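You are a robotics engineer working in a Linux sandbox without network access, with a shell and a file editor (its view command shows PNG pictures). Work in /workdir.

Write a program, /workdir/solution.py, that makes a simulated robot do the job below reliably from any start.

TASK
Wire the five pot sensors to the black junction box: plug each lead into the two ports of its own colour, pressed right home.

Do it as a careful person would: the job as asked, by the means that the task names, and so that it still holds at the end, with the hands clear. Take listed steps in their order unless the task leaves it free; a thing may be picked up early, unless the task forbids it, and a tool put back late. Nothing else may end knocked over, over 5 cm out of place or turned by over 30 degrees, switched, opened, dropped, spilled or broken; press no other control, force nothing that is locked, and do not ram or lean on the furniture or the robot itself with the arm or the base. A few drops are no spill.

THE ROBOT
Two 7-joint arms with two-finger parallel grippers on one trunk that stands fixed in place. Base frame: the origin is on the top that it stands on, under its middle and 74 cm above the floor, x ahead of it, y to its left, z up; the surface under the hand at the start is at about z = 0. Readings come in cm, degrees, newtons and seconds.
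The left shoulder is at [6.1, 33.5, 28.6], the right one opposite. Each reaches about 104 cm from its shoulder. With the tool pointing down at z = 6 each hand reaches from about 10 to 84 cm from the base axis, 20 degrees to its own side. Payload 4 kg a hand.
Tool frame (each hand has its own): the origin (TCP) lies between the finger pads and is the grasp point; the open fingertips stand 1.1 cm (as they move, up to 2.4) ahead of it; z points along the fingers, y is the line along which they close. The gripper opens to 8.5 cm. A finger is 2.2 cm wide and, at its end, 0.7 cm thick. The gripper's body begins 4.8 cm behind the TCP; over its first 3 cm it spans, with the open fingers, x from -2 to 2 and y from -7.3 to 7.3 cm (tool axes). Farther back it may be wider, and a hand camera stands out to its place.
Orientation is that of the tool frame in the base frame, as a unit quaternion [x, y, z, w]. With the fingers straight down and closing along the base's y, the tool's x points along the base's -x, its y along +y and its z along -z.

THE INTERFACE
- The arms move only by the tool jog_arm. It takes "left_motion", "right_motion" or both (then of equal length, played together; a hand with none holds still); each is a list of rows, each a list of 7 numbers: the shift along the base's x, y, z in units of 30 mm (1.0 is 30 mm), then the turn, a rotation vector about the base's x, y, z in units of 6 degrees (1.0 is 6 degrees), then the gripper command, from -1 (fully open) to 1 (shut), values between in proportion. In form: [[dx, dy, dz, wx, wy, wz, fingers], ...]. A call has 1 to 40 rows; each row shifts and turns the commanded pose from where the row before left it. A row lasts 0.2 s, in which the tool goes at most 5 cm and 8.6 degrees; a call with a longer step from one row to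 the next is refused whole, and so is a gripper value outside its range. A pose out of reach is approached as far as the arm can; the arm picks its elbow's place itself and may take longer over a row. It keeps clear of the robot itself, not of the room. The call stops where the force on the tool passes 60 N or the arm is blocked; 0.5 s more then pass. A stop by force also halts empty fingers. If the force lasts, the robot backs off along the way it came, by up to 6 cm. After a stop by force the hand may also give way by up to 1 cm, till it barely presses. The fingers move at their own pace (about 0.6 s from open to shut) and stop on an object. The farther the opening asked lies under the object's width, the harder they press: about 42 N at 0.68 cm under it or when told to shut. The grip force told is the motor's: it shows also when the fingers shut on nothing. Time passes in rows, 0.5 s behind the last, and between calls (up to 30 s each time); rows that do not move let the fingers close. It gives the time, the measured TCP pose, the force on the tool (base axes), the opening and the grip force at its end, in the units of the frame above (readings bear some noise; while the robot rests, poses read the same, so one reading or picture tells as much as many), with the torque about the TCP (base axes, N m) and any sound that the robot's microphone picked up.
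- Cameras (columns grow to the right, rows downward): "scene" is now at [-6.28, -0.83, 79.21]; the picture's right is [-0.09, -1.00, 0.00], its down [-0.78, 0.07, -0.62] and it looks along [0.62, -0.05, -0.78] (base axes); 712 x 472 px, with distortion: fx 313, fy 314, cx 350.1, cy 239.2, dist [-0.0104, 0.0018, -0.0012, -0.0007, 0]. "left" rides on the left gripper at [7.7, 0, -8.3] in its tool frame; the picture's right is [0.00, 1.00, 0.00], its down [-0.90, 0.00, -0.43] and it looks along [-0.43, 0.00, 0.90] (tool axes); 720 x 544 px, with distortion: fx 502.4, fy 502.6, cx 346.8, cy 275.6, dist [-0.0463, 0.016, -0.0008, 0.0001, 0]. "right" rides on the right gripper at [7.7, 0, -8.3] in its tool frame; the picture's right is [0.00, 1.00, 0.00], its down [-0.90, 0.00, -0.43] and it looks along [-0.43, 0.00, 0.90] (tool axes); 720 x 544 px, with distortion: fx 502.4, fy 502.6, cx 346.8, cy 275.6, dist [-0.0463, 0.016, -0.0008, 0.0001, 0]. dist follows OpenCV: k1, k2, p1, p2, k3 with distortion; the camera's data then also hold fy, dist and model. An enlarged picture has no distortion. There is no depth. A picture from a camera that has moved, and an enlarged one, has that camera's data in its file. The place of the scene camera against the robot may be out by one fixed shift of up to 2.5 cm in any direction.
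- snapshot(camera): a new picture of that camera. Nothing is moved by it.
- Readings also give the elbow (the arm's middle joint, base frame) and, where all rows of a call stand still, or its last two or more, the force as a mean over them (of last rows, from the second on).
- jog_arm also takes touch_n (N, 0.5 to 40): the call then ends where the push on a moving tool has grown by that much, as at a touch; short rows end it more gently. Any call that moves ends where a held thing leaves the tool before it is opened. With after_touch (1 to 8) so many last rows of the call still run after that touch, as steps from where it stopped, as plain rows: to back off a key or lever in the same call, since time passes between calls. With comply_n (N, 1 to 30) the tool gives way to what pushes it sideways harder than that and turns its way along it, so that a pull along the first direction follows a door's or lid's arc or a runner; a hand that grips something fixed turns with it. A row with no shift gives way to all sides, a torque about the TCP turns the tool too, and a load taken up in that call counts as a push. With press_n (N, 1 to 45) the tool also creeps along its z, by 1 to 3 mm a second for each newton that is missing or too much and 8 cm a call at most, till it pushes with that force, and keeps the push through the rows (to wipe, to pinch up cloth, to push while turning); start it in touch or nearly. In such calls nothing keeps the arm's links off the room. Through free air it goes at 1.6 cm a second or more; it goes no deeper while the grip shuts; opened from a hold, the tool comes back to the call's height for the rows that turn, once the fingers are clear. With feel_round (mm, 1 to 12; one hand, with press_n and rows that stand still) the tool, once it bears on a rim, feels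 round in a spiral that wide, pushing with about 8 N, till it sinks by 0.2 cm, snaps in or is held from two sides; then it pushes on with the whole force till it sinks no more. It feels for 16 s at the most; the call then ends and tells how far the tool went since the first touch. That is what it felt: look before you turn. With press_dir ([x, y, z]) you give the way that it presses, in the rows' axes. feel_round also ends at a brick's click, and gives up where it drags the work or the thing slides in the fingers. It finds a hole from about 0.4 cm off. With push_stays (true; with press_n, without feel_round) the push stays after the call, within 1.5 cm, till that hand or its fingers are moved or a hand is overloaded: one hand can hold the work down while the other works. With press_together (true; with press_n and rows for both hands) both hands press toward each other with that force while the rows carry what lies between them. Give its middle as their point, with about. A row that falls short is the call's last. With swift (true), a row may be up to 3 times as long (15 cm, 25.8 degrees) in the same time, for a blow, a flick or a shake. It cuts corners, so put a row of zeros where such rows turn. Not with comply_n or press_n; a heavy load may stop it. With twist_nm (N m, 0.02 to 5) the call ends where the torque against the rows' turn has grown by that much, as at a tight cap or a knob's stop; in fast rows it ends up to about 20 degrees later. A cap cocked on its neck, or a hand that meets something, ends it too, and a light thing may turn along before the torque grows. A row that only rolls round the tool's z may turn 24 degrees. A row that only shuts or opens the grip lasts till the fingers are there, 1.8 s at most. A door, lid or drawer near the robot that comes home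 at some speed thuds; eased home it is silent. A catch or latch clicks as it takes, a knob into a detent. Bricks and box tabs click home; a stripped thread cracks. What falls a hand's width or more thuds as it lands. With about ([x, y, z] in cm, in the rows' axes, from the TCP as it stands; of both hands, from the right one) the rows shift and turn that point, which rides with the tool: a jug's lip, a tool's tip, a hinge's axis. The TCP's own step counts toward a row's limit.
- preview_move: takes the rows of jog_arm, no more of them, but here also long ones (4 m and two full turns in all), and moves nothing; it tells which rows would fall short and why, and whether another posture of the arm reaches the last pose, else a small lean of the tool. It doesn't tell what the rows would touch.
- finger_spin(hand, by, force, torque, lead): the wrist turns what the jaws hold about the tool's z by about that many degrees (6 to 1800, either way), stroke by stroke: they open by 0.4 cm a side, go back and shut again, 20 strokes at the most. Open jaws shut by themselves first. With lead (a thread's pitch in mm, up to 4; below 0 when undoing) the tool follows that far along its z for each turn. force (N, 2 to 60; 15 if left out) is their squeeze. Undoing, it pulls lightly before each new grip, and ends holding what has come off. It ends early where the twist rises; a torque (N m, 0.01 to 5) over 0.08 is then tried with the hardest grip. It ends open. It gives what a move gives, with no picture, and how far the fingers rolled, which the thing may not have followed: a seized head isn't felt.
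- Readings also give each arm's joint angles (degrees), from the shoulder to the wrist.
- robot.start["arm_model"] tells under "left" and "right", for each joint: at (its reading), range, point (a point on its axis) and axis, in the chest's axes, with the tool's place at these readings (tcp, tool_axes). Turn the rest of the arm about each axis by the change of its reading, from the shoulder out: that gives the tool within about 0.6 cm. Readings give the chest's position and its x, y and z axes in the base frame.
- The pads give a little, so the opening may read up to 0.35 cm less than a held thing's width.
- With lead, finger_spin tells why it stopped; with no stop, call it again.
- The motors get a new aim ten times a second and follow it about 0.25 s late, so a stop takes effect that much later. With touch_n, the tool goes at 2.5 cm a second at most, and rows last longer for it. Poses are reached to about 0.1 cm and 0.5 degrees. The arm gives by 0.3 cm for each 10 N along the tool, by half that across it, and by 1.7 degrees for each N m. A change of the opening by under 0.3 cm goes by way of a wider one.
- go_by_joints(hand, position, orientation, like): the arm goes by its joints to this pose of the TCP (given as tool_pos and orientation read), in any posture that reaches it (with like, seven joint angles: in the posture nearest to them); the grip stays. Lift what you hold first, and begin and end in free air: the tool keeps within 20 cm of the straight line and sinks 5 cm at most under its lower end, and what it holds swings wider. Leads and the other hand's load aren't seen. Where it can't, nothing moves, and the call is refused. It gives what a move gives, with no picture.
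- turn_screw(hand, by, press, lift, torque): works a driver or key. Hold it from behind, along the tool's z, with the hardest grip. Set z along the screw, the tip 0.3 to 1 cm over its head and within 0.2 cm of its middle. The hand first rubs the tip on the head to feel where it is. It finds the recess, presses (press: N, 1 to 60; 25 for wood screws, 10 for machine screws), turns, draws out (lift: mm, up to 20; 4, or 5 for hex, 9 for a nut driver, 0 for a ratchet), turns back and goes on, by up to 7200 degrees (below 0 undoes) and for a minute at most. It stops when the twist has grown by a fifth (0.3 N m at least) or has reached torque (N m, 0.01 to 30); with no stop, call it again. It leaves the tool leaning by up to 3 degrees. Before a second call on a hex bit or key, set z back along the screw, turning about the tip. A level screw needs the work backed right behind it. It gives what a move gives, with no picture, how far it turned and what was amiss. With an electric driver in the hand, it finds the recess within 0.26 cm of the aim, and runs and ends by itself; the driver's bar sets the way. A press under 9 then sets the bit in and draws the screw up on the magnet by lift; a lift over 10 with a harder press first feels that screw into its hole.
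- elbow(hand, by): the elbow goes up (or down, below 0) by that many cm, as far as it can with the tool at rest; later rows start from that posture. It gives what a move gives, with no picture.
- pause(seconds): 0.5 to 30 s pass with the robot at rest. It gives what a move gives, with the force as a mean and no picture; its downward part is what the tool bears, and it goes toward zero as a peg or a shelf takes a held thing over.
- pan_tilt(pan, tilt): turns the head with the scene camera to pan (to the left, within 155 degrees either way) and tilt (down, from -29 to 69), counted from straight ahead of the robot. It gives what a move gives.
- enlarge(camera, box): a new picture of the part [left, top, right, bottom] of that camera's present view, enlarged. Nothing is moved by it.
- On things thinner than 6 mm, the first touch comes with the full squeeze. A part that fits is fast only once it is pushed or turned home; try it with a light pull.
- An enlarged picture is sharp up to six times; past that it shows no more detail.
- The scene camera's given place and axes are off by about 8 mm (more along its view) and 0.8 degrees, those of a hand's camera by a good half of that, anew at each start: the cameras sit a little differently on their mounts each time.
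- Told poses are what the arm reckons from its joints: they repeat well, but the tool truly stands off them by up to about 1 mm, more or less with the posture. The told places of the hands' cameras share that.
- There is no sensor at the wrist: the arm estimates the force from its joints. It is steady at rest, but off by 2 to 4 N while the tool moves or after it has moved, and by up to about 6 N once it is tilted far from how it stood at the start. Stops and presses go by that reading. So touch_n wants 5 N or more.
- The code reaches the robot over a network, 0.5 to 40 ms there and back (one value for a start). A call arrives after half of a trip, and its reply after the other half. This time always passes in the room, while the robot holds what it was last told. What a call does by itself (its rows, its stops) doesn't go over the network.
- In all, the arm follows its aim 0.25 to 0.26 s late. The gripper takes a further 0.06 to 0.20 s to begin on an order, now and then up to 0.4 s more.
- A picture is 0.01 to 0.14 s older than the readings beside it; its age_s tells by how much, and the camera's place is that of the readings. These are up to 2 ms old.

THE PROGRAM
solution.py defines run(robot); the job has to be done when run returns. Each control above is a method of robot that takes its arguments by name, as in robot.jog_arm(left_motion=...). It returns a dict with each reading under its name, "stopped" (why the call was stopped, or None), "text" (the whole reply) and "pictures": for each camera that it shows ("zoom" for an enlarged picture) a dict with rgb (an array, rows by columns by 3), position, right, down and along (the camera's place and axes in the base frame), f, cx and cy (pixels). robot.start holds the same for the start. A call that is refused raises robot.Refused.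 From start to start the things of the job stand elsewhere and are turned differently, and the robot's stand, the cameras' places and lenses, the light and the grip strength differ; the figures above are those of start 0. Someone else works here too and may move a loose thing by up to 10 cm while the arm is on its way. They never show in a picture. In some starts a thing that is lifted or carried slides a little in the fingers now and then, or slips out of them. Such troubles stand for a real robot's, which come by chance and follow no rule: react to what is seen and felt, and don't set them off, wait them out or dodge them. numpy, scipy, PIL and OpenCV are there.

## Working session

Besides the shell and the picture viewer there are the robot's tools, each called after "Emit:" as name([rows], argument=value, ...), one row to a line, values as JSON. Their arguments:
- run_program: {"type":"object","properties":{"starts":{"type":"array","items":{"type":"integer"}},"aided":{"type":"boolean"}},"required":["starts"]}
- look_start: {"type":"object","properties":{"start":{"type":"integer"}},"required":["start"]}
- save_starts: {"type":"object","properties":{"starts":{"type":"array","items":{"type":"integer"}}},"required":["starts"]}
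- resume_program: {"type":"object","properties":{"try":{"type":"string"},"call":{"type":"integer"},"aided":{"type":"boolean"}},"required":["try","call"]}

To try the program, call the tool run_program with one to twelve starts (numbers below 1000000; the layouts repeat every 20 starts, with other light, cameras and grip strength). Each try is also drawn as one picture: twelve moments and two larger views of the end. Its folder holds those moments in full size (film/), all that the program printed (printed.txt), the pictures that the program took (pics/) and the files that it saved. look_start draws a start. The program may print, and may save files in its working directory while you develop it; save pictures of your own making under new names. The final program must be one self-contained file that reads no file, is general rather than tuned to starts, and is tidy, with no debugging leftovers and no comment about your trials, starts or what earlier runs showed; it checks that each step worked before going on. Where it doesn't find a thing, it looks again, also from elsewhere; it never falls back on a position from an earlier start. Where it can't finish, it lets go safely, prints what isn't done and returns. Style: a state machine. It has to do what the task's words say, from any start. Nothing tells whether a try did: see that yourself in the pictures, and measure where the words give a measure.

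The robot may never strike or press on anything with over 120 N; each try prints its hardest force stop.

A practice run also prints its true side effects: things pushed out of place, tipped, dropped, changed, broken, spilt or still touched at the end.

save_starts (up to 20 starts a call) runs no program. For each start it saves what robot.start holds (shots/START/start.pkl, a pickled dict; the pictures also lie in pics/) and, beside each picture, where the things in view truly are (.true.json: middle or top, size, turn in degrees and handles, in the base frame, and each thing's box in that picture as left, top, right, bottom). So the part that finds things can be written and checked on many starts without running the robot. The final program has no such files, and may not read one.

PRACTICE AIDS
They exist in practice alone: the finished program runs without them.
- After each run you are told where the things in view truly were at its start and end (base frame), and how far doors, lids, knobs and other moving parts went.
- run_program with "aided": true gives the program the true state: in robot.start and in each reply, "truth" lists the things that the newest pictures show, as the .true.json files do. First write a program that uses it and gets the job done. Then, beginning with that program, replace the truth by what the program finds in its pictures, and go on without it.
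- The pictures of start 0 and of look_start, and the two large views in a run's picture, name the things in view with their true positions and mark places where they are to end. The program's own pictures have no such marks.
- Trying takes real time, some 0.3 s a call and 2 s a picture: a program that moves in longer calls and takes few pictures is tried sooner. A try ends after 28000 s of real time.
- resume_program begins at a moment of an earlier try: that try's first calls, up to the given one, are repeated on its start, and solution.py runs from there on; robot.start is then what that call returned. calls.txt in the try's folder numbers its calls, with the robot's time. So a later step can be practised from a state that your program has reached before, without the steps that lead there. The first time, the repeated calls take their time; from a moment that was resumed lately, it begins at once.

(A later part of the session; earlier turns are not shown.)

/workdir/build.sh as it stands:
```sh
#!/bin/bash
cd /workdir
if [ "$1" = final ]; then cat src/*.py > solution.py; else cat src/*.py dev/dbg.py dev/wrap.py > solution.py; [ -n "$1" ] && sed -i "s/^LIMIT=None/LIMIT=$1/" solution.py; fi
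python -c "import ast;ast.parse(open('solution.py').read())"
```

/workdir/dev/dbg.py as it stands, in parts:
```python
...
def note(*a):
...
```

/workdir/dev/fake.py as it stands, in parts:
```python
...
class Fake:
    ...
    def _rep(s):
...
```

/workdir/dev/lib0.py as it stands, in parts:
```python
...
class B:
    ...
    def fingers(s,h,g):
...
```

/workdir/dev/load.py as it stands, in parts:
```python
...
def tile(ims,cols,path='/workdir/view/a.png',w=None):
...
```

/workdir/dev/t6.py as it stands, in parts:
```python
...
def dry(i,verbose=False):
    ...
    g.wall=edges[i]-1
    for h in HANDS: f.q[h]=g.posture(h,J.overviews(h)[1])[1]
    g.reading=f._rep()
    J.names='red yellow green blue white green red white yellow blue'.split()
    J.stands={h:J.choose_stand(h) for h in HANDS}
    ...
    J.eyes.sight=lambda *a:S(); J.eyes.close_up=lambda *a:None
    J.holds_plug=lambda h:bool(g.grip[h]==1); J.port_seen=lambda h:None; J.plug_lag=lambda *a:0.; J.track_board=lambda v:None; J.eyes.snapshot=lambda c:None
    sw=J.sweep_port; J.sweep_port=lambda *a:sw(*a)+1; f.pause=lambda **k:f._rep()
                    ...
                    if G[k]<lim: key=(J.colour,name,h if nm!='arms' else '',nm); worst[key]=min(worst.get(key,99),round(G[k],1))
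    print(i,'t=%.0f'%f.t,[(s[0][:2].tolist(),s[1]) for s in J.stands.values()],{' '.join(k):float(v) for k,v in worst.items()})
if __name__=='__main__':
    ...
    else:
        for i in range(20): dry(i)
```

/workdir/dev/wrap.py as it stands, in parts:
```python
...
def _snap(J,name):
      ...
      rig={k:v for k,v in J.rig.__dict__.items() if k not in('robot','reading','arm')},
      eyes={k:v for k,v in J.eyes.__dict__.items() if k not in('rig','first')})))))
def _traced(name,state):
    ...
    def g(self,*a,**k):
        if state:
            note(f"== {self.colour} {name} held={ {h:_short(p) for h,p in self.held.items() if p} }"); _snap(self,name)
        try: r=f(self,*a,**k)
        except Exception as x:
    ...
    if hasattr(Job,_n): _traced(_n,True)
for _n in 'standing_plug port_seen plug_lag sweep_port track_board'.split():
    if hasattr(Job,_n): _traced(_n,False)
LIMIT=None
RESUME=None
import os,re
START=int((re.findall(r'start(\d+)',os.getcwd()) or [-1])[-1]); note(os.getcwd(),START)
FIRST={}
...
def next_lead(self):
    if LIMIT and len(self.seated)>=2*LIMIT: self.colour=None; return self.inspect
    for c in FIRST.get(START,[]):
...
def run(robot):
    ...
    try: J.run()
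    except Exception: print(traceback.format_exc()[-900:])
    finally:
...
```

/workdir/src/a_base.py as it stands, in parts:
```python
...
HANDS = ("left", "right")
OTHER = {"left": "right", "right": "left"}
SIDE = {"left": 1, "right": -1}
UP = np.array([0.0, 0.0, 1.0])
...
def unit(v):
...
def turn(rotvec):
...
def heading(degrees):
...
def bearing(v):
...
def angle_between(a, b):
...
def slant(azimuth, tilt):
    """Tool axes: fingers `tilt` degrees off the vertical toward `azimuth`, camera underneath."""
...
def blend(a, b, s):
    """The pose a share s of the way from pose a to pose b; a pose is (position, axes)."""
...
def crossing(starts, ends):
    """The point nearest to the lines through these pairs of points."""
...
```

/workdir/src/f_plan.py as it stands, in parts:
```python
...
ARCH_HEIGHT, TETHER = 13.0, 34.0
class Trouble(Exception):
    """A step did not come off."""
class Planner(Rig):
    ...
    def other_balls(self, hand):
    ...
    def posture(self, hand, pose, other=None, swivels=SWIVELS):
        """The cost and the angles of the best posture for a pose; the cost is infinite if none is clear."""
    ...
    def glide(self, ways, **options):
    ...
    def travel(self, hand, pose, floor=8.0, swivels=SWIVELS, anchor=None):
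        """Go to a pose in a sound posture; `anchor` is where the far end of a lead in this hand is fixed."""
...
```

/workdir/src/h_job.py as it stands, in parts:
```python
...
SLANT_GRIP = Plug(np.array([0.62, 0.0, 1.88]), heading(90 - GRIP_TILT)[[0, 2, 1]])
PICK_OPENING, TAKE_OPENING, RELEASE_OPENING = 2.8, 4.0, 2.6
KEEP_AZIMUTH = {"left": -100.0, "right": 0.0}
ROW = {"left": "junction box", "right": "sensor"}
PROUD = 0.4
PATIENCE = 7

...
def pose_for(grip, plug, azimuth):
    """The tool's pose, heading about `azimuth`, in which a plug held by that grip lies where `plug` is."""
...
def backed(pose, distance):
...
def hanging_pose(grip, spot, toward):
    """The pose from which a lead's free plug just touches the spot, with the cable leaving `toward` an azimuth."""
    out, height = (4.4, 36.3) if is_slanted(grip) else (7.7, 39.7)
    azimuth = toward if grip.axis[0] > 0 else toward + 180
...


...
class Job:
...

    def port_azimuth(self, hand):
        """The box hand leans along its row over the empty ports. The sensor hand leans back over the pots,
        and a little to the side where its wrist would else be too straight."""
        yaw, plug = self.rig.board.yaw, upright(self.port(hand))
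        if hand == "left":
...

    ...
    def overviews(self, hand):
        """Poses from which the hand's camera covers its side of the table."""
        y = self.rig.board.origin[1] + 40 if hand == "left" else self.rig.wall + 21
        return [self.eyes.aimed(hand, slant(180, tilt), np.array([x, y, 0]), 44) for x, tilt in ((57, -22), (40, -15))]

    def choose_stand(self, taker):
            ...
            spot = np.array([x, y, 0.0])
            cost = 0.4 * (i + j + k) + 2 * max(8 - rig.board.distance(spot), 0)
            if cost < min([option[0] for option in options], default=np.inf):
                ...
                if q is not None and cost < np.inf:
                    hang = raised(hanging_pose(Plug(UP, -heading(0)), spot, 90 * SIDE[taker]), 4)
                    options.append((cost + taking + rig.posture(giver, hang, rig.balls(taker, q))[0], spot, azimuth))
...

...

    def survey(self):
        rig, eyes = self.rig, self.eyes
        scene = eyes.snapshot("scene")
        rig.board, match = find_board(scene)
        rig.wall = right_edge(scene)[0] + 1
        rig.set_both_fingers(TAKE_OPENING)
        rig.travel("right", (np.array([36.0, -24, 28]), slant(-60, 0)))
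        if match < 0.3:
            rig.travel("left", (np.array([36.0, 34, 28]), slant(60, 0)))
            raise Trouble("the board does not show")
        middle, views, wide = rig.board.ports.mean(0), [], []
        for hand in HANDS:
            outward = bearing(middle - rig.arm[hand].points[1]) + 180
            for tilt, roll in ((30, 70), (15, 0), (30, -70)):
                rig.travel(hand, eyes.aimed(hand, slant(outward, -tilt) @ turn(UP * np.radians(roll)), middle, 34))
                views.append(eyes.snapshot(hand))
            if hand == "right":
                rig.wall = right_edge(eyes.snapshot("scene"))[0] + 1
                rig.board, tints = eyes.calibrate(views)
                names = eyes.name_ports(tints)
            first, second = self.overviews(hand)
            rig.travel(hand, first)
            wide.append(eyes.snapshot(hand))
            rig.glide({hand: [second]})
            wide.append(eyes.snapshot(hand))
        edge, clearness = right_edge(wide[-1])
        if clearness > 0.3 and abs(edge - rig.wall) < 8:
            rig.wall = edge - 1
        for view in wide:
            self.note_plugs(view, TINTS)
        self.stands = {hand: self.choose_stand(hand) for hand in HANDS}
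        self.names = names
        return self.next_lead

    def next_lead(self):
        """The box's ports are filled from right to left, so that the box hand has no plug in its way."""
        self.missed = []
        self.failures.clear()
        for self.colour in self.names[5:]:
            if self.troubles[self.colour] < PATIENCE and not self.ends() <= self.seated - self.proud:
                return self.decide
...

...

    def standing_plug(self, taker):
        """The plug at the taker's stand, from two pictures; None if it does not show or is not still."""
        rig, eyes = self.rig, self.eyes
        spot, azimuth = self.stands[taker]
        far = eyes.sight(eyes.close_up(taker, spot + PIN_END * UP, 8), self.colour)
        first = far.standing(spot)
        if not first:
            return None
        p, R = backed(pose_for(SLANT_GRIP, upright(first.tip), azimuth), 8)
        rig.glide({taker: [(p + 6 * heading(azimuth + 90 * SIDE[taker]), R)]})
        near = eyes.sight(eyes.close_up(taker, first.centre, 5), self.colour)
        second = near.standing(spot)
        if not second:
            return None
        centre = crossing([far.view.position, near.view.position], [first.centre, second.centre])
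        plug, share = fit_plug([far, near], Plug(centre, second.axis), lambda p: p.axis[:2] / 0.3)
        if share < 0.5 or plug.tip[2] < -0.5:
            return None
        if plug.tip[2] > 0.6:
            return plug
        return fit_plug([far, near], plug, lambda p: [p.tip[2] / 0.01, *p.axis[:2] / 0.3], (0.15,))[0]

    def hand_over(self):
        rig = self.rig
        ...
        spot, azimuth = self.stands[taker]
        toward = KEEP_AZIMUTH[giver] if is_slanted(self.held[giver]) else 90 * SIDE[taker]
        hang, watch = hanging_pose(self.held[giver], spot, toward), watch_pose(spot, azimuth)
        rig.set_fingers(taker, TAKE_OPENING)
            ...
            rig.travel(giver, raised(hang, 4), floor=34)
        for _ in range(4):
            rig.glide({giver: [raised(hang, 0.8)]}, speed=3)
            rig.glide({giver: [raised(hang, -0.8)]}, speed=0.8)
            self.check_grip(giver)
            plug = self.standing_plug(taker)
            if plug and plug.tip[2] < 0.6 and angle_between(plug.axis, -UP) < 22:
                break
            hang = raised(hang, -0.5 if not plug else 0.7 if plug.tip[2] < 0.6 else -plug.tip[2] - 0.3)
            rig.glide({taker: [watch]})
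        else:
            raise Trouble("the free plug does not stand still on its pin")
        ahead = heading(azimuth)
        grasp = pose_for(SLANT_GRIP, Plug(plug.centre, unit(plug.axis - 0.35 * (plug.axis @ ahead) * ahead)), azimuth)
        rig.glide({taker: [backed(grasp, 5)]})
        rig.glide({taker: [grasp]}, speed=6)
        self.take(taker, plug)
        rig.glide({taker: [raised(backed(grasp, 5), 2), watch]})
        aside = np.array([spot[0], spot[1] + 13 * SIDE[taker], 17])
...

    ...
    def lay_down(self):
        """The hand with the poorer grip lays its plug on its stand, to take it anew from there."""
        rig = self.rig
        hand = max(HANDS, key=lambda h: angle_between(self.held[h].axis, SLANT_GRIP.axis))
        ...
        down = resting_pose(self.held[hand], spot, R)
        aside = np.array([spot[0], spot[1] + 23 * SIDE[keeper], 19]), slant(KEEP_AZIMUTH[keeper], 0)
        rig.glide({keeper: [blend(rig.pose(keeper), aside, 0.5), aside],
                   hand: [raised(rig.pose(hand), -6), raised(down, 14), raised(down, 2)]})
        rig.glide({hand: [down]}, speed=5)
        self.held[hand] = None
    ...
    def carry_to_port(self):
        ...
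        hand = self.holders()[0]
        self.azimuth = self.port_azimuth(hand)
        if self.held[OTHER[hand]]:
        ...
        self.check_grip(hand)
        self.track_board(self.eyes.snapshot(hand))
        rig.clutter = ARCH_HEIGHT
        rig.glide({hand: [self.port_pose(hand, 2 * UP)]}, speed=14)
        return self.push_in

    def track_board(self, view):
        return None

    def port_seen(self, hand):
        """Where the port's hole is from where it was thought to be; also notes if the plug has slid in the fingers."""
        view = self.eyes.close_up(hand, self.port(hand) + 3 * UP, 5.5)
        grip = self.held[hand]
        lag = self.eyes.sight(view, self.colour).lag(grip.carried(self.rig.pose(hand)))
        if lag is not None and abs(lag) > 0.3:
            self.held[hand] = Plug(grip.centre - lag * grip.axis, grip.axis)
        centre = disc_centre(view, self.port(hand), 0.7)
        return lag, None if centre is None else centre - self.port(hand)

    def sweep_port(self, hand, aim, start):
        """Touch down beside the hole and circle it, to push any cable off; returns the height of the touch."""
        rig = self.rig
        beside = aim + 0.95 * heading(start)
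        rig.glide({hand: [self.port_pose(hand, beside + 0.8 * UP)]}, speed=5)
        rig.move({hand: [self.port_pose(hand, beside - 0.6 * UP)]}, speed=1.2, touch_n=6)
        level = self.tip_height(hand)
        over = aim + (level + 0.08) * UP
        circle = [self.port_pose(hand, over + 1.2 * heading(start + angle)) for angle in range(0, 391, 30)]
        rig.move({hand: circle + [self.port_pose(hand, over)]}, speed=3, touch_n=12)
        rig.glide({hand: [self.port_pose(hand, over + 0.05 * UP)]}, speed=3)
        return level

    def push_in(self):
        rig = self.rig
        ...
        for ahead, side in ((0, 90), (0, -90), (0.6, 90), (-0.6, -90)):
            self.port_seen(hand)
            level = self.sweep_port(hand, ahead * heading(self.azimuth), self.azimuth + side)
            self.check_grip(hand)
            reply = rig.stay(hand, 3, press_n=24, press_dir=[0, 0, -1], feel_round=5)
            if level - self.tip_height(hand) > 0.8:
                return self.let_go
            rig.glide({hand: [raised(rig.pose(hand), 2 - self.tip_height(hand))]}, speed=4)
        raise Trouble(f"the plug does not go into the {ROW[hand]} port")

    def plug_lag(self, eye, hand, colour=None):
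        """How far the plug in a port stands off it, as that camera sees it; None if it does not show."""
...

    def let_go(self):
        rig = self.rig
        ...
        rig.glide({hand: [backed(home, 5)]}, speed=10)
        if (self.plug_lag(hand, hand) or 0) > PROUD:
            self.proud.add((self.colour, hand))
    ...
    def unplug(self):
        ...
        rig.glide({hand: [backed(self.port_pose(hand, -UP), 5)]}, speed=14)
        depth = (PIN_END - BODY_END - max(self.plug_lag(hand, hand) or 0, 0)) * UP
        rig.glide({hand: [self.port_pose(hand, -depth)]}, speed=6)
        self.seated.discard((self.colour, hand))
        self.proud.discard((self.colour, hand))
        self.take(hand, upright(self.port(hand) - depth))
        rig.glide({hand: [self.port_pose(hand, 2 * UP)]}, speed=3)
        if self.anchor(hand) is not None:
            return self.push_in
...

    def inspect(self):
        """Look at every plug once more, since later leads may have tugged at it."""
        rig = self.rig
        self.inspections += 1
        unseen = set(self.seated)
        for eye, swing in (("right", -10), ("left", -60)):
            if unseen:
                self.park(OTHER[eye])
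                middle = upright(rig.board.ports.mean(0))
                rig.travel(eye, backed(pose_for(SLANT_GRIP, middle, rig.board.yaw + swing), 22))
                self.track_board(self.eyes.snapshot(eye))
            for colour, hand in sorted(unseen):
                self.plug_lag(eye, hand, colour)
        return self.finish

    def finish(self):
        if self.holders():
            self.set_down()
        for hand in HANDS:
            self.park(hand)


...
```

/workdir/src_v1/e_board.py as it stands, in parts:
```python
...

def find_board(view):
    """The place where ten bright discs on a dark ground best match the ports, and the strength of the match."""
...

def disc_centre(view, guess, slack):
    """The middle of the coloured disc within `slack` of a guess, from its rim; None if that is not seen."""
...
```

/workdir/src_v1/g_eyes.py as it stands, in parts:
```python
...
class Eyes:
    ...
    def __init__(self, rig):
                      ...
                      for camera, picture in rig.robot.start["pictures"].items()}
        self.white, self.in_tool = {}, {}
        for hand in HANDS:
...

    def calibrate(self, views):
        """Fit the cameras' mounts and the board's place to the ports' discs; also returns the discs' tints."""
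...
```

```bash
cd /workdir && python - <<'E'
p='src/e_board.py'; s=open(p).read()
i=s.index("def find_board("); j=s.index("def disc_centre(")
s=s[:i]+'''class PortMap:
    """How much each place at the ports' height looks like a bright disc on a dark ground. With `layers`,
    one for each port, the disc must also have that port's colour."""
    STEP, BORDER = 0.25, 80

    def __init__(self, view, layers=None):
        self.grid = level_grid((15, -45), (85, 55), self.STEP, 3.9)
        shown = view.shows(self.grid).astype(np.float32)
        radius = np.hypot(*np.mgrid[-9:10, -9:10]) * self.STEP
        disc, ground = (radius > 0.5) & (radius < 1.15), (radius > 1.6) & (radius < 2.05)
        spots = cv2.filter2D(np.log(view.sample(self.grid).max(-1) + 8) * shown, -1,
                             disc / disc.sum() - ground / ground.sum())
        shares = [cv2.filter2D(view.sample(self.grid, layer) * shown, -1, disc / disc.sum()) for layer in layers or []]
        self.maps = [np.pad(np.clip(spots, -0.3, 0.6) * share, self.BORDER) for share in shares or [1] * len(PORTS)]

    def _cells(self, points):
        return np.rint(points[:, :2] / self.STEP).astype(int) + self.BORDER

    def match(self, board):
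        return np.mean([spots[i, j] for spots, (i, j) in zip(self.maps, self._cells(board.ports - self.grid[0, 0]))])

    def best(self):
        """The board's place that matches best, and the strength of the match."""
        rows, columns = self.grid.shape[:2]
        best = (None, -1.0)
        for yaw in np.arange(-90, 90, 1.5):
            cells = self._cells(Board(0, 0, yaw).ports)
            match = sum(spots[i:i + rows, j:j + columns] for spots, (i, j) in zip(self.maps, cells)) / len(PORTS)
            if match.max() > best[1]:
                best = (Board(*self.grid.reshape(-1, 3)[match.argmax(), :2], yaw), float(match.max()))
        return best


'''+s[j:]
open(p,'w').write(s)

p='src/g_eyes.py'; s=open(p).read()
i=s.index("    def calibrate(")
s=s[:i]+'''    def note_discs(self, view, board):
        """Keep where the ports' discs show in a view, and their tints."""
        for i, port in enumerate(board.ports):
            centre = disc_centre(view, port, 0.7)
            if centre is not None:
                hue = np.median(tint(view.sample(centre + ring(24))), axis=0)
                self.discs.append((view, i, view.project(centre), hue))

    def calibrate(self, hand, board):
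        """Fit the cameras' mounts and the board's place to the discs noted so far; returns the board."""
        if sum(view.camera == hand for view, *_ in self.discs) < 14:
            raise Trouble(f"too few ports show in the {hand} hand's pictures")

        def misfit(x):
            ports, mounts = Board(*x[:3]).ports, dict(zip(HANDS, (x[3:9], x[9:])))
            views = {view: view.mounted(mounts[view.camera]) for view in {view for view, *_ in self.discs}}
            gaps = [views[view].project(ports[i]) - pixel for view, i, pixel, _ in self.discs]
            return np.r_[np.ravel(gaps), x[3:] * np.tile([1, 1, 1, 60, 60, 60], 2)]

        start = np.r_[board.origin[:2], board.yaw, self.mounts["left"], self.mounts["right"]]
        fit = least_squares(misfit, start, loss="soft_l1", x_scale="jac")
        if np.median(np.abs(fit.fun)) > 2.5:
            raise Trouble("the pictures of the board disagree")
        self.mounts.update(left=fit.x[3:9], right=fit.x[9:])
        return Board(*fit.x[:3])

    def name_ports(self):
        """Each port's colour; the white discs also give each camera's white."""
        boldest = [max((hue for _, i, _, hue in self.discs if i == port), key=np.linalg.norm, default=None)
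                   for port in range(len(PORTS))]
        if any(hue is None for hue in boldest):
            raise Trouble("a port was not seen")
        names = []
        for row in (np.array(boldest[:5]), np.array(boldest[5:])):
            hues = row - min(row, key=np.linalg.norm)
            misfit = np.linalg.norm(hues[:, None] - 0.8 * np.array(list(TINTS.values())), axis=-1)
            names += [list(TINTS)[k] for k in linear_sum_assignment(misfit)[1]]
        for hand in HANDS:
            whites = [hue for view, i, _, hue in self.discs if view.camera == hand and names[i] == "white"]
            if not whites:
                raise Trouble(f"the {hand} camera saw no white port")
            self.white[hand] = np.median(whites, axis=0).astype(np.float32)
        return names
'''
s=s.replace("self.white, self.in_tool = {}, {}","self.discs, self.white, self.in_tool = [], {}, {}")
open(p,'w').write(s)

p='src/h_job.py'; s=open(p).read()
s=s.replace("(4.4, 36.3) if is_slanted","(4.4, 36.1) if is_slanted")
i=s.index("    def survey("); j=s.index("    def next_lead(")
s=s[:i]+'''    def survey(self):
        rig, eyes = self.rig, self.eyes
        scene = eyes.snapshot("scene")
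        rig.board, match = PortMap(scene).best()
        rig.wall = right_edge(scene)[0] + 1
        rig.set_both_fingers(TAKE_OPENING)
        rig.travel("right", (np.array([36.0, -24, 28]), slant(-60, 0)))
        if match < 0.3:
            rig.travel("left", (np.array([36.0, 34, 28]), slant(60, 0)))
            raise Trouble("the board does not show")
        eyes.discs.clear()
        wide = []
        for hand in HANDS:
            self.study_board(hand)
            if hand == "right":
                rig.wall = right_edge(eyes.snapshot("scene"))[0] + 1
            first, second = self.overviews(hand)[:2]
            rig.travel(hand, first)
            wide.append(eyes.snapshot(hand))
            rig.glide({hand: [second]})
            wide.append(eyes.snapshot(hand))
        names = eyes.name_ports()
        edge, clearness = right_edge(wide[-1])
        if clearness > 0.3 and abs(edge - rig.wall) < 8:
            rig.wall = edge - 1
        for view in wide:
            self.note_plugs(view, TINTS)
        self.stands = {hand: self.choose_stand(hand) for hand in HANDS}
        self.names = names
        return self.next_lead

    def study_board(self, hand):
        """Find the board exactly, and with it how the hand's camera sits, from far and from near."""
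        rig, eyes = self.rig, self.eyes
        middle = rig.board.ports.mean(0)
        outward = bearing(middle - rig.arm[hand].points[1]) + 180
        for tilt, roll in ((30, 70), (15, 0), (30, -70))[::SIDE[hand]]:
            rig.travel(hand, eyes.aimed(hand, slant(outward, -tilt) @ turn(UP * np.radians(roll)), middle, 34))
            view = eyes.snapshot(hand)
            board, match = PortMap(view).best()
            if match > 0.25:
                eyes.note_discs(view, board)
                rig.board = board
        rig.board = eyes.calibrate(hand, rig.board)
        port = rig.board.ports[6 if hand == "left" else 2]
        near = pose_for(SLANT_GRIP, upright(port), self.port_azimuth(hand, port))
        rig.travel(hand, backed(near, 15))
        eyes.note_discs(eyes.snapshot(hand), rig.board)
        rig.glide({hand: [backed(near, 3)]})
        eyes.note_discs(eyes.snapshot(hand), rig.board)
        rig.glide({hand: [backed(near, 15)]})
        rig.board = eyes.calibrate(hand, rig.board)

'''+s[j:]
s=s.replace('''    def port_azimuth(self, hand):''','''    def port_azimuth(self, hand, port):''')
s=s.replace("yaw, plug = self.rig.board.yaw, upright(self.port(hand))","yaw, plug = self.rig.board.yaw, upright(port)")
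s=s.replace("self.azimuth = self.port_azimuth(hand)","self.azimuth = self.port_azimuth(hand, self.port(hand))")
s=s.replace('''        """Poses from which the hand's camera covers its side of the table."""
        y = self.rig.board.origin[1] + 40 if hand == "left" else self.rig.wall + 21
        return [self.eyes.aimed(hand, slant(180, tilt), np.array([x, y, 0]), 44) for x, tilt in ((57, -22), (40, -15))]
''','''        """Poses from which the hand's camera covers its side of the table, and then the middle."""
        middle = self.rig.board.origin[1]
        y = middle + 40 if hand == "left" else self.rig.wall + 21
        aims = ((57, y, -22), (40, y, -15), (28, middle / 2 + 10 * SIDE[hand], -5), (60, middle + 14 * SIDE[hand], -25))
        return [self.eyes.aimed(hand, slant(180, tilt), np.array([x, y, 0]), 44) for x, y, tilt in aims]
''')
s=s.replace('''        for hand in HANDS:
            for pose in self.overviews(hand):
                rig.travel(hand, pose)
                self.note_plugs(self.eyes.snapshot(hand), [self.colour])
                if self.seen.get(self.colour):
                    return self.pick_up
''','''        for hand in HANDS:
            self.park(OTHER[hand])
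            for pose in self.overviews(hand):
                if rig.posture(hand, pose, rig.other_balls(hand))[1] is not None:
                    rig.travel(hand, pose)
                    self.note_plugs(self.eyes.snapshot(hand), [self.colour])
                if self.seen.get(self.colour):
                    return self.pick_up
''')
s=s.replace("hanging_pose(Plug(UP, -heading(0)), spot, 90 * SIDE[taker])","hanging_pose(Plug(UP, -heading(0)), spot, FLAT_AZIMUTH * SIDE[taker])")
s=s.replace("else 90 * SIDE[taker]\n","else FLAT_AZIMUTH * SIDE[taker]\n")
s=s.replace('''ROW = {''','''FLAT_AZIMUTH = 165.0
ROW = {''')
i=s.index("    def standing_plug("); j=s.index("    def hand_over(")
s=s[:i]+'''    def standing_plug(self, taker):
        """The plug at the taker's stand, from three pictures; None if it does not show or is not still."""
        rig, eyes = self.rig, self.eyes
        spot, azimuth = self.stands[taker]
        sights, plugs = [], []
        for radius, back, aside in ((8, None, None), (5, 8, 6), (4.5, 5, 0)):
            if plugs:
                p, R = backed(pose_for(SLANT_GRIP, upright(plugs[-1].tip), azimuth), back)
                rig.glide({taker: [(p + aside * heading(azimuth + 90 * SIDE[taker]), R)]})
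            centre = plugs[-1].centre if plugs else spot + PIN_END * UP
            sights.append(eyes.sight(eyes.close_up(taker, centre, radius), self.colour))
            plugs.append(sights[-1].standing(centre))
            if not plugs[-1]:
                return None
        centre = crossing([sight.view.position for sight in sights], [plug.centre for plug in plugs])
        plug, share = fit_plug(sights, Plug(centre, plugs[-1].axis), lambda p: p.axis[:2] / 0.3)
        if share < 0.6 or plug.tip[2] < -0.5:
            return None
        ray = plug.centre - sights[-1].view.position
        return plug if plug.tip[2] > 0.35 else Plug(plug.centre - ray * plug.tip[2] / ray[2], plug.axis)

'''+s[j:]
s=s.replace('''        for _ in range(4):
            rig.glide({giver: [raised(hang, 0.8)]}, speed=3)
            rig.glide({giver: [raised(hang, -0.8)]}, speed=0.8)
            self.check_grip(giver)
            plug = self.standing_plug(taker)
            if plug and plug.tip[2] < 0.6 and angle_between(plug.axis, -UP) < 22:
                break
            hang = raised(hang, -0.5 if not plug else 0.7 if plug.tip[2] < 0.6 else -plug.tip[2] - 0.3)
            rig.glide({taker: [watch]})
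        else:
            raise Trouble("the free plug does not stand still on its pin")
        ahead = heading(azimuth)
        grasp = pose_for(SLANT_GRIP, Plug(plug.centre, unit(plug.axis - 0.35 * (plug.axis @ ahead) * ahead)), azimuth)
''','''        rig.glide({giver: [raised(hang, 0.8)]}, speed=3)
        height, ahead = -0.8, heading(azimuth)
        for _ in range(5):
            rig.glide({giver: [raised(hang, height)]}, speed=0.8)
            self.check_grip(giver)
            plug = self.standing_plug(taker)
            landed = plug and plug.tip[2] < 0.35
            if landed and plug.axis @ ahead < 0.33 and angle_between(plug.axis, -UP) < 30:
                break
            height += -0.4 if not plug else 0.8 if landed else -plug.tip[2] - 0.3
            rig.glide({taker: [watch]})
        else:
            raise Trouble("the free plug does not stand still on its pin")
        flatter = max(plug.axis @ ahead - 0.18, 0) * ahead  # or the camera would meet the table
        grasp = pose_for(SLANT_GRIP, Plug(plug.centre, unit(plug.axis - flatter)), azimuth)
''')
s=s.replace('''        aside = np.array([spot[0], spot[1] + 23 * SIDE[keeper], 19]), slant(KEEP_AZIMUTH[keeper], 0)
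        rig.glide({keeper: [blend(rig.pose(keeper), aside, 0.5), aside],
                   hand: [raised(rig.pose(hand), -6), raised(down, 14), raised(down, 2)]})
''','''        aside = np.array([spot[0], spot[1] + 27 * SIDE[keeper], 10]), slant(KEEP_AZIMUTH[keeper], 0)
        rig.glide({keeper: [blend(rig.pose(keeper), aside, 0.25), aside],
                   hand: [raised(rig.pose(hand), -9), raised(down, 13), raised(down, 2)]})
''')
s=s.replace('''        """The hand with the poorer grip lays its plug on its stand, to take it anew from there."""''','''        """The hand with the poorer grip lays its plug on its stand, to take it anew from there.
        The other keeps low and far, since a slack cable would loop over the camera."""''')
i=s.index("    def track_board("); j=s.index("    def sweep_port(")
s=s[:i]+'''    def track_board(self, view):
        """Follow the board if it has been moved; returns whether it had."""
        layers = {colour: self.eyes.sight(view, colour).coloured for colour in TINTS}
        ports = PortMap(view, [layers[name] for name in self.names])
        board, match = ports.best()
        moved = match > 0.12 and ports.match(self.rig.board) < 0.5 * match
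        if moved:
            self.rig.board = board
            self.stands = {hand: self.choose_stand(hand) for hand in HANDS}
        return moved

    def line_up(self, hand):
        """Correct the port's place by its disc, and the grip if the plug has slid in the fingers."""
        board, grip = self.rig.board, self.held[hand]
        view = self.eyes.close_up(hand, self.port(hand) + 3 * UP, 5.5)
        lag = self.eyes.sight(view, self.colour).lag(grip.carried(self.rig.pose(hand)))
        if lag is not None and abs(lag) > 0.45:
            self.held[hand] = Plug(grip.centre - lag * grip.axis, grip.axis)
        centre = disc_centre(view, self.port(hand), 0.8)
        if centre is not None:
            self.rig.board = Board(*(board.origin + centre - self.port(hand))[:2], board.yaw)
        return lag, self.rig.board.origin - board.origin

'''+s[j:]
s=s.replace('''        self.track_board(self.eyes.snapshot(hand))
        rig.clutter = ARCH_HEIGHT
''','''        rig.clutter = ARCH_HEIGHT
        if self.track_board(self.eyes.snapshot(hand)):
            return self.carry_to_port
''')
s=s.replace('''        self.track_board(self.eyes.snapshot(hand))
        rig.glide({hand: [backed(self.port_pose(hand, -UP), 5)]}, speed=14)''','''        if self.track_board(self.eyes.snapshot(hand)):
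            return self.unplug
        rig.glide({hand: [backed(self.port_pose(hand, -UP), 5)]}, speed=14)''')
s=s.replace("            self.port_seen(hand)\n","            self.line_up(hand)\n")
s=s.replace('''            reply = rig.stay(hand, 3, press_n=24, press_dir=[0, 0, -1], feel_round=5)
            if level - self.tip_height(hand) > 0.8:
                return self.let_go
''','''            rig.stay(hand, 3, feel_round=5, **PRESS)
            for lean in (8, -16, 8):
                if 0.25 < level - self.tip_height(hand) < HOME:
                    self.rock(hand, lean)
            if level - self.tip_height(hand) >= HOME:
                return self.let_go
''')
s=s.replace('''    def push_in(self):''','''    def rock(self, hand, degrees):
        """A plug that sits askew in the fingers jams half way: lean it about its pin while pressing."""
        p, R = self.rig.pose(hand)
        pivot = self.held[hand].carried((p, R)).tip + 0.4 * UP
        lean = turn(heading(self.azimuth + 90) * np.radians(degrees))
        self.rig.move({hand: [(pivot + lean @ (p - pivot), lean @ R)]}, spin=8, **PRESS)

    def push_in(self):''')
s=s.replace("PROUD = 0.4\n",'PRESS = {"press_n": 24, "press_dir": [0, 0, -1]}\nHOME, PROUD = 0.8, 0.45\n')
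i=s.index("    def plug_lag("); j=s.index("    def let_go(")
s=s[:i]+'''    def plug_lag(self, eye, hand, colour):
        """How far the plug stands off its port, as that camera sees it: infinite if the port is empty,
        None if it is hidden."""
        port = self.port(hand, colour)
        sight = self.eyes.sight(self.eyes.close_up(eye, port + 2 * UP, 4), colour)
        lag = sight.lag(Plug(port + BODY_END * UP, -UP))
        if lag is None and disc_centre(sight.view, port, 0.5) is not None:
            if sight.view.sample(port + 0.3 * ring(12), sight.coloured).mean() < 0.3:
                return np.inf
        return lag

'''+s[j:]
s=s.replace("(self.plug_lag(hand, hand) or 0) > PROUD","(self.plug_lag(hand, hand, self.colour) or 0) > PROUD")
s=s.replace('''        depth = (PIN_END - BODY_END - max(self.plug_lag(hand, hand) or 0, 0)) * UP
        rig.glide({hand: [self.port_pose(hand, -depth)]}, speed=6)
        self.seated.discard((self.colour, hand))
        self.proud.discard((self.colour, hand))
''','''        lag = self.plug_lag(hand, hand, self.colour) or 0
        self.proud.discard((self.colour, hand))
        if lag == np.inf:
            self.seated.discard((self.colour, hand))
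            raise Trouble(f"the {ROW[hand]} port is empty")
        depth = (PIN_END - BODY_END - max(lag, 0)) * UP
        rig.glide({hand: [self.port_pose(hand, -depth)]}, speed=6)
''')
s=s.replace('''        self.take(hand, upright(self.port(hand) - depth))
''','''        self.take(hand, upright(self.port(hand) - depth))
        self.seated.discard((self.colour, hand))
''')
i=s.index("    def inspect("); j=s.index("    def finish(")
s=s[:i]+'''    def inspect(self):
        """Look at every plug once more, since later leads may have tugged at it."""
        rig = self.rig
        self.inspections += 1
        lags = {end: [] for end in self.seated}
        doubtful = lambda: sorted(end for end in lags if min(lags[end], default=np.inf) > PROUD)
        for eye, swing in (("right", -10), ("left", -60)):
            if doubtful():
                self.park(OTHER[eye])
                middle = upright(rig.board.ports.mean(0))
                rig.travel(eye, backed(pose_for(SLANT_GRIP, middle, rig.board.yaw + swing), 20))
                self.track_board(self.eyes.snapshot(eye))
            for colour, hand in doubtful():
                lag = self.plug_lag(eye, hand, colour)
                lags[colour, hand] += [] if lag is None else [lag]
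        faulty = [end for end in doubtful() if lags[end]]
        self.proud |= {end for end in faulty if min(lags[end]) < np.inf}
        self.seated -= set(faulty) - self.proud
        return self.next_lead if faulty else self.finish

'''+s[j:]
open(p,'w').write(s)

p='dev/wrap.py'; s=open(p).read()
s=s.replace("'standing_plug port_seen plug_lag sweep_port track_board'","'standing_plug line_up plug_lag sweep_port track_board rock'")
s=s.replace("if k not in('rig','first')","if k not in('rig','first','discs')")
s=s.replace("if LIMIT and len(self.seated)>=2*LIMIT: self.colour=None; return self.inspect","if LIMIT and len(self.seated)>=2*LIMIT: self.colour=None; return self.finish if self.inspections else self.inspect")
s=s.replace("LIMIT=None\n","""_th=Job.let_go
def let_go(self):
    h=self.holders()[0]; note(f"-- tip {self.tip_height(h):.2f}"); return _th(self)
Job.let_go=let_go
LIMIT=None
""",1)
open(p,'w').write(s)
p='dev/t6.py'; s=open(p).read()
s=s.replace("J.port_seen=lambda h:None","J.line_up=lambda h:None").replace("J.track_board=lambda v:None","J.track_board=lambda v:False")
s=s.replace("""    for h in HANDS: f.q[h]=g.posture(h,J.overviews(h)[1])[1]
    g.reading=f._rep()
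""","""    B=g.board; J.eyes.snapshot=lambda c:None; J.eyes.note_discs=lambda *a:0; J.eyes.calibrate=lambda *a:B
    load.PortMap=lambda v:type('P',(),dict(best=lambda s:(B,1)))()
    g.travel("right", (np.array([36.0, -24, 28]), slant(-60, 0)))
    for h in HANDS:
        J.study_board(h); a,b=J.overviews(h)[:2]; g.travel(h,a); g.glide({h:[b]})
    t_survey=f.t
""")
s=s.replace("print(i,'t=%.0f'%f.t,","print(i,'t=%.0f/%.0f'%(t_survey,f.t),")
s=s.replace("        for i in range(20): dry(i)","        from multiprocessing import Pool\n        Pool(2).map(dry,range(20),1)")
open(p,'w').write(s)
E
cd dev; time python t6.py 2>&1 | sed "s/'tether push_in': 27.0//; s/\.0//g" | cut -c1-260
```

```text
1 t=59/627 [([31, -3], -105), ([31, 16], 40)] {'tether carry_to_port': 26, , 'red lay_down right joint': -3.9, 'red hand_over right joint': -3.3, 'white lay_down right joint': -3.9, 'white hand_over right joint': -3.4}
2 t=63/635 [([31, -3], -105), ([31, 16], 40)] {'tether carry_to_port': 28, , 'red lay_down right joint': -3.5, 'red hand_over right joint': -3, 'white lay_down right joint': -3.5, 'white hand_over right joint': -3}
5 t=60/633 [([31, -9], -105), ([31, 16], 40)] {'tether carry_to_port': 28, , 'red lay_down right joint': -19.2, 'red hand_over right joint': -18.6, 'white lay_down right joint': -19.2, 'white hand_over right joint': -18.6}
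7 t=57/631 [([31, -9], -105), ([31, 16], 40)] {'tether carry_to_port': 28, , 'red lay_down right joint': -19.2, 'red hand_over right joint': -18.7, 'white lay_down right joint': -19.2, 'white hand_over right joint': -18.7}
9 t=57/625 [([28, -3], -120), ([31, 16], 40)] {'tether carry_to_port': 26, , 'red lay_down right joint': -3.1, 'red hand_over right joint': -2.4, 'white lay_down right joint': -3.1, 'white hand_over right joint': -2.4}
10 t=58/631 [([31, -9], -105), ([31, 16], 40)] {'tether carry_to_port': 28, , 'red lay_down right joint': -18.9, 'red hand_over right joint': -18.4, 'white lay_down right joint': -18.9, 'white hand_over right joint': -18.4}
12 t=56/626 [([31, -3], -105), ([31, 16], 40)] {'tether carry_to_port': 28, , 'red lay_down right joint': -3.3, 'red hand_over right joint': -2.8, 'white lay_down right joint': -3.3, 'white hand_over right joint': -2.8}
14 t=63/650 [([31, -9], -105), ([28, 16], 50)] {'green lay_down left joint': 3.5, 'green hand_over left joint': 4.6, 'tether carry_to_port': 28, , 'red lay_down right joint': -19.8, 'red hand_over right joint': -19.2, 'white lay_down right joint': -19.8, 'whit
16 t=63/635 [([31, -3], -105), ([31, 16], 40)] {'tether carry_to_port': 28, , 'red lay_down right joint': -3, 'red hand_over right joint': -2.4, 'white lay_down right joint': -3, 'white hand_over right joint': -2.4, 'blue pick_up right wall': 1.5}
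18 t=63/636 [([31, -3], -105), ([31, 16], 40)] {'tether carry_to_port': 28, , 'red lay_down right joint': -3.4, 'red hand_over right joint': -2.9, 'white lay_down right joint': -3.4, 'white hand_over right joint': -2.9}
0 t=55/631 [([31, -9], -105), ([31, 16], 40)] {'tether carry_to_port': 28, , 'red lay_down right joint': -19.4, 'red hand_over right joint': -18.8, 'white lay_down right joint': -19.4, 'white hand_over right joint': -18.8}
3 t=55/626 [([31, -3], -105), ([31, 16], 40)] {'tether carry_to_port': 28, , 'red lay_down right joint': -3.7, 'red hand_over right joint': -3.1, 'white lay_down right joint': -3.6, 'white hand_over right joint': -3.1}
4 t=57/632 [([31, -9], -105), ([31, 16], 40)] {'tether carry_to_port': 28, , 'red lay_down right joint': -18.9, 'red hand_over right joint': -18.3, 'white lay_down right joint': -18.9, 'white hand_over right joint': -18.3}
6 t=53/631 [([31, -9], -105), ([31, 16], 40)] {'tether carry_to_port': 28, , 'red lay_down right joint': -19.2, 'red hand_over right joint': -18.7, 'white lay_down right joint': -19.2, 'white hand_over right joint': -18.7}
8 t=62/636 [([31, -3], -105), ([28, 16], 50)] {'green lay_down left joint': 3.8, 'green hand_over left joint': 4.7, 'tether carry_to_port': 28, , 'red lay_down right joint': -4.4, 'red hand_over right joint': -3.8, 'white lay_down right joint': -4.4, 'white ha
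11 t=56/625 [([28, -3], -120), ([31, 16], 40)] {'green pick_up right joint': 5.6, 'green hand_over right joint': 5.6, 'tether carry_to_port': 26, , 'red lay_down right joint': -2.7, 'red hand_over right joint': -2, 'white lay_down right joint': -2.7, 'white ha
13 t=63/629 [([31, -3], -105), ([31, 16], 40)] {'tether carry_to_port': 27, , 'red lay_down right joint': -3, 'red hand_over right joint': -2.4, 'white lay_down right joint': -3, 'white hand_over right joint': -2.5}
15 t=55/633 [([31, -9], -105), ([31, 16], 40)] {'tether carry_to_port': 28, , 'red lay_down right joint': -19.5, 'red hand_over right joint': -18.9, 'white lay_down right joint': -19.5, 'white hand_over right joint': -18.9}
17 t=66/637 [([31, -3], -105), ([31, 16], 40)] {'tether carry_to_port': 28, , 'red lay_down right joint': -3, 'red hand_over right joint': -2.5, 'white lay_down right joint': -3, 'white hand_over right joint': -2.5}
19 t=63/636 [([31, -3], -105), ([31, 16], 40)] {'tether carry_to_port': 28, , 'red lay_down right joint': -3.2, 'red hand_over right joint': -2.7, 'white lay_down right joint': -3.2, 'white hand_over right joint': -2.7}
real	0m57.989s
user	1m50.271s
sys	0m0.199s
```

```bash
cd /workdir && sed -i 's/KEEP_AZIMUTH = {"left": -100.0, "right": 0.0}/KEEP_AZIMUTH = {"left": -100.0, "right": -25.0}/' src/h_job.py && cd dev && python t6.py 2>&1 | sed "s/'tether push_in': 27.0//; s/\.0//g; s/'tether carry_to_port': 2.//" | cut -c1-220; python t6.py 14 | grep -A14 "green hand_over" | head -24
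```

```text
0 TROUBLE red hand_over the left hand cannot reach [31.  4. 17.]
0 t=55/244 [([31, -9], -105), ([31, 16], 40)] {, , 'red lay_down right joint': 5.6}
2 TROUBLE red hand_over the left hand cannot reach [31. 10. 17.]
2 t=63/245 [([31, -3], -105), ([31, 16], 40)] {, }
4 TROUBLE red hand_over the left hand cannot reach [31.  4. 17.]
4 t=57/246 [([31, -9], -105), ([31, 16], 40)] {, }
6 TROUBLE red hand_over the left hand cannot reach [31.  4. 17.]
6 t=53/240 [([31, -9], -105), ([31, 16], 40)] {, , 'red lay_down right joint': 5.8}
8 TROUBLE red hand_over the left hand cannot reach [31. 10. 17.]
8 t=62/248 [([31, -3], -105), ([28, 16], 50)] {'green lay_down left joint': 3.8, 'green hand_over left joint': 4.7, , }
11 TROUBLE red hand_over the left hand cannot reach [28. 10. 17.]
11 t=56/236 [([28, -3], -120), ([31, 16], 40)] {'green pick_up right joint': 5.6, 'green hand_over right joint': 5.6, , , 'red lay_down right joint': 1.8}
13 TROUBLE red hand_over the left hand cannot reach [31. 10. 17.]
13 t=63/246 [([31, -3], -105), ([31, 16], 40)] {, }
15 TROUBLE red hand_over the left hand cannot reach [31.  4. 17.]
15 t=55/242 [([31, -9], -105), ([31, 16], 40)] {, , 'red lay_down right joint': 5.5}
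18 TROUBLE red hand_over the left hand cannot reach [31. 10. 17.]
18 t=63/252 [([31, -3], -105), ([31, 16], 40)] {, }
== green hand_over
  jog left [37. 53. 34.] [-29.  -0.  12. 103. -11.  66.  44.] elbow [ 6. 33. 71.]
  joints left [33. -0. 13.] [ 32.  27.   3. 120. -54.  38. -60.] 104 deg elbow [22. 23. 66.]
  joints right [ 38. -11.  44.] [ 35.  11.   2.  70.  -0.  99. 131.] 265 deg elbow [ 13. -29.  70.]
  jog right [ 38. -11.  40.] [ 35.  11.   2.  77.  -0.  93. 131.] elbow [ 13. -29.  70.]
  jog right [ 38. -11.  39.] [ 35.  11.   2.  79.  -0.  90. 131.] elbow [ 13. -29.  70.]
  jog left [38. -6. 11.] [ 30.  37.  -0. 110. -59.  40. -56.] elbow [28. 21. 62.]
  jog left [32. -6.  8.] [ 30.  37.  -7. 120. -72.  30. -44.] elbow [28. 21. 62.]
  jog left [31. -8.  4.] [ 31.  44. -12. 119. -83.  24. -34.] elbow [31. 19. 59.]
  jog left [31. -8.  4.] [ 31.  44. -12. 119. -83.  24. -34.] elbow [31. 19. 59.]
  jog left [33. -0. 13.] [ 31.  27.   1. 120. -53.  38. -60.] elbow [23. 24. 66.]
  joints left [31.  4. 17.] [  51.   20.    3.  110.   -1.   50. -128.] 67 deg elbow [15. 22. 68.]
== green lay_down
  jog left [28. 43. 10.] [-10.  15.  17. 140. -10.  26. -44.] elbow [17. 36. 69.]
  jog right [26. 17.  5.] [66. 47. -4. 87.  4. 46. 94.] elbow [19. -5. 57.]
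--
== green hand_over
  joints right [22.  9. 13.] [ 38.  34. -55. 128.  92.  42.  68.] 89 deg elbow [ 25. -19.  64.]
  jog left [29. 20. 38.] [  22.   -7.   -6.  100.   -1.   87. -108.] elbow [ 1. 36. 70.]
  jog left [29. 20. 37.] [  22.   -7.   -6.  102.   -1.   85. -108.] elbow [ 1. 35. 70.]
  jog left [29. 20. 35.] [  22.   -7.   -6.  104.   -1.   83. -108.] elbow [ 1. 35. 70.]
  jog right [29.  8. 11.] [ 30.  39. -51. 132. 115.  41.  58.] elbow [ 29. -20.  61.]
  jog right [26. 13.  8.] [ 42.  46. -49. 126. 112.  48.  56.] elbow [ 29. -14.  58.]
  jog right [28. 16.  4.] [ 42.  54. -46. 122. 119.  49.  54.] elbow [ 31. -11.  54.]
```

```bash
cd /workdir && sed -i 's/"right": -25.0}/"right": 0.0}/; s/cost = 0.4 \* (i + j + k)/cost = 0.8 * (i + j + k)/' src/h_job.py && python - <<'E'
p='src/h_job.py'; s=open(p).read()
s=s.replace("27 * SIDE[keeper], 10]), slant(KEEP_AZIMUTH[keeper], 0)","27 * SIDE[keeper], 10]), slant(KEEP_AZIMUTH[keeper] + 35 * SIDE[keeper], 0)")
open(p,'w').write(s)
E
cd dev && python t6.py 2>&1 | sed "s/'tether push_in': 27.0//; s/\.0//g; s/'tether carry_to_port': 2.//" | cut -c1-220; cd ..; ./build.sh 3
```

```text
0 t=55/629 [([31, -3], -105), ([31, 16], 40)] {, }
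3 t=55/627 [([31, -3], -105), ([31, 16], 40)] {, }
5 t=60/630 [([31, -3], -105), ([31, 16], 40)] {, }
7 t=57/629 [([31, -3], -105), ([31, 16], 40)] {, }
9 t=57/625 [([28, -3], -120), ([31, 16], 40)] {, , 'red lay_down right joint': 1.5, 'red hand_over right joint': 1.7, 'white lay_down right joint': 1.5, 'white hand_over right joint': 1.7}
10 t=58/629 [([31, -3], -105), ([31, 16], 40)] {, }
12 t=56/627 [([31, -3], -105), ([31, 16], 40)] {, }
14 t=63/637 [([31, -3], -105), ([31, 16], 40)] {, }
17 t=66/638 [([31, -3], -105), ([31, 16], 40)] {, }
19 t=63/637 [([31, -3], -105), ([31, 16], 40)] {, }
1 t=59/628 [([31, -3], -105), ([31, 16], 40)] {, }
2 t=63/637 [([31, -3], -105), ([31, 16], 40)] {, }
4 t=57/629 [([31, -3], -105), ([31, 16], 40)] {, }
6 t=53/628 [([31, -3], -105), ([31, 16], 40)] {, }
8 t=62/637 [([31, -3], -105), ([28, 16], 50)] {'green lay_down left joint': 3.7, 'green hand_over left joint': 4.6, , , 'yellow lay_down left joint': 3.7, 'yellow hand_over left joint': 4.6, 'blue lay_down left joint': 3
11 t=56/626 [([28, -3], -120), ([31, 16], 40)] {'green pick_up right joint': 5.6, 'green hand_over right joint': 5.6, , , 'red lay_down right joint': 1.5, 'red hand_over right joint': 1.7, 'white lay_down right joint': 1
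13 t=63/630 [([31, -3], -105), ([31, 16], 40)] {, }
15 t=55/630 [([31, -3], -105), ([31, 16], 40)] {, }
16 t=63/636 [([31, -3], -105), ([31, 16], 40)] {, , 'blue pick_up right wall': 1.5}
18 t=63/637 [([31, -3], -105), ([31, 16], 40)] {, }
```

```bash
cd /workdir && sed -i 's/aside = np.array(\[spot\[0\], spot\[1\] + 27/aside = np.array([33, spot[1] + 27/' src/h_job.py && python - <<'E'
p='dev/wrap.py'; s=open(p).read()
s=s.replace('''        if state:
            note(''','''        if state:
            if self.rig.reading.get('time',0)>CAP: raise RuntimeError('time cap')
            note(''').replace("RESUME=None\n","RESUME=None\nCAP=1050\n",1).replace("print(traceback.format_exc()[-900:])","print(traceback.format_exc()[-400:])")
open(p,'w').write(s)
E
(cd dev; python t6.py 11 | tail -1; python t6.py 8 | tail -1); ./build.sh
```

```text
11 t=56/626 [([28.0, -3.0], -120), ([31.0, 16.0], 40)] {'green pick_up right joint': 5.6, 'green hand_over right joint': 5.6, 'tether carry_to_port': 26.0, 'tether push_in': 27.0}
8 t=62/637 [([31.0, -3.0], -105), ([28.0, 16.0], 50)] {'tether carry_to_port': 28.0, 'tether push_in': 27.0}
```

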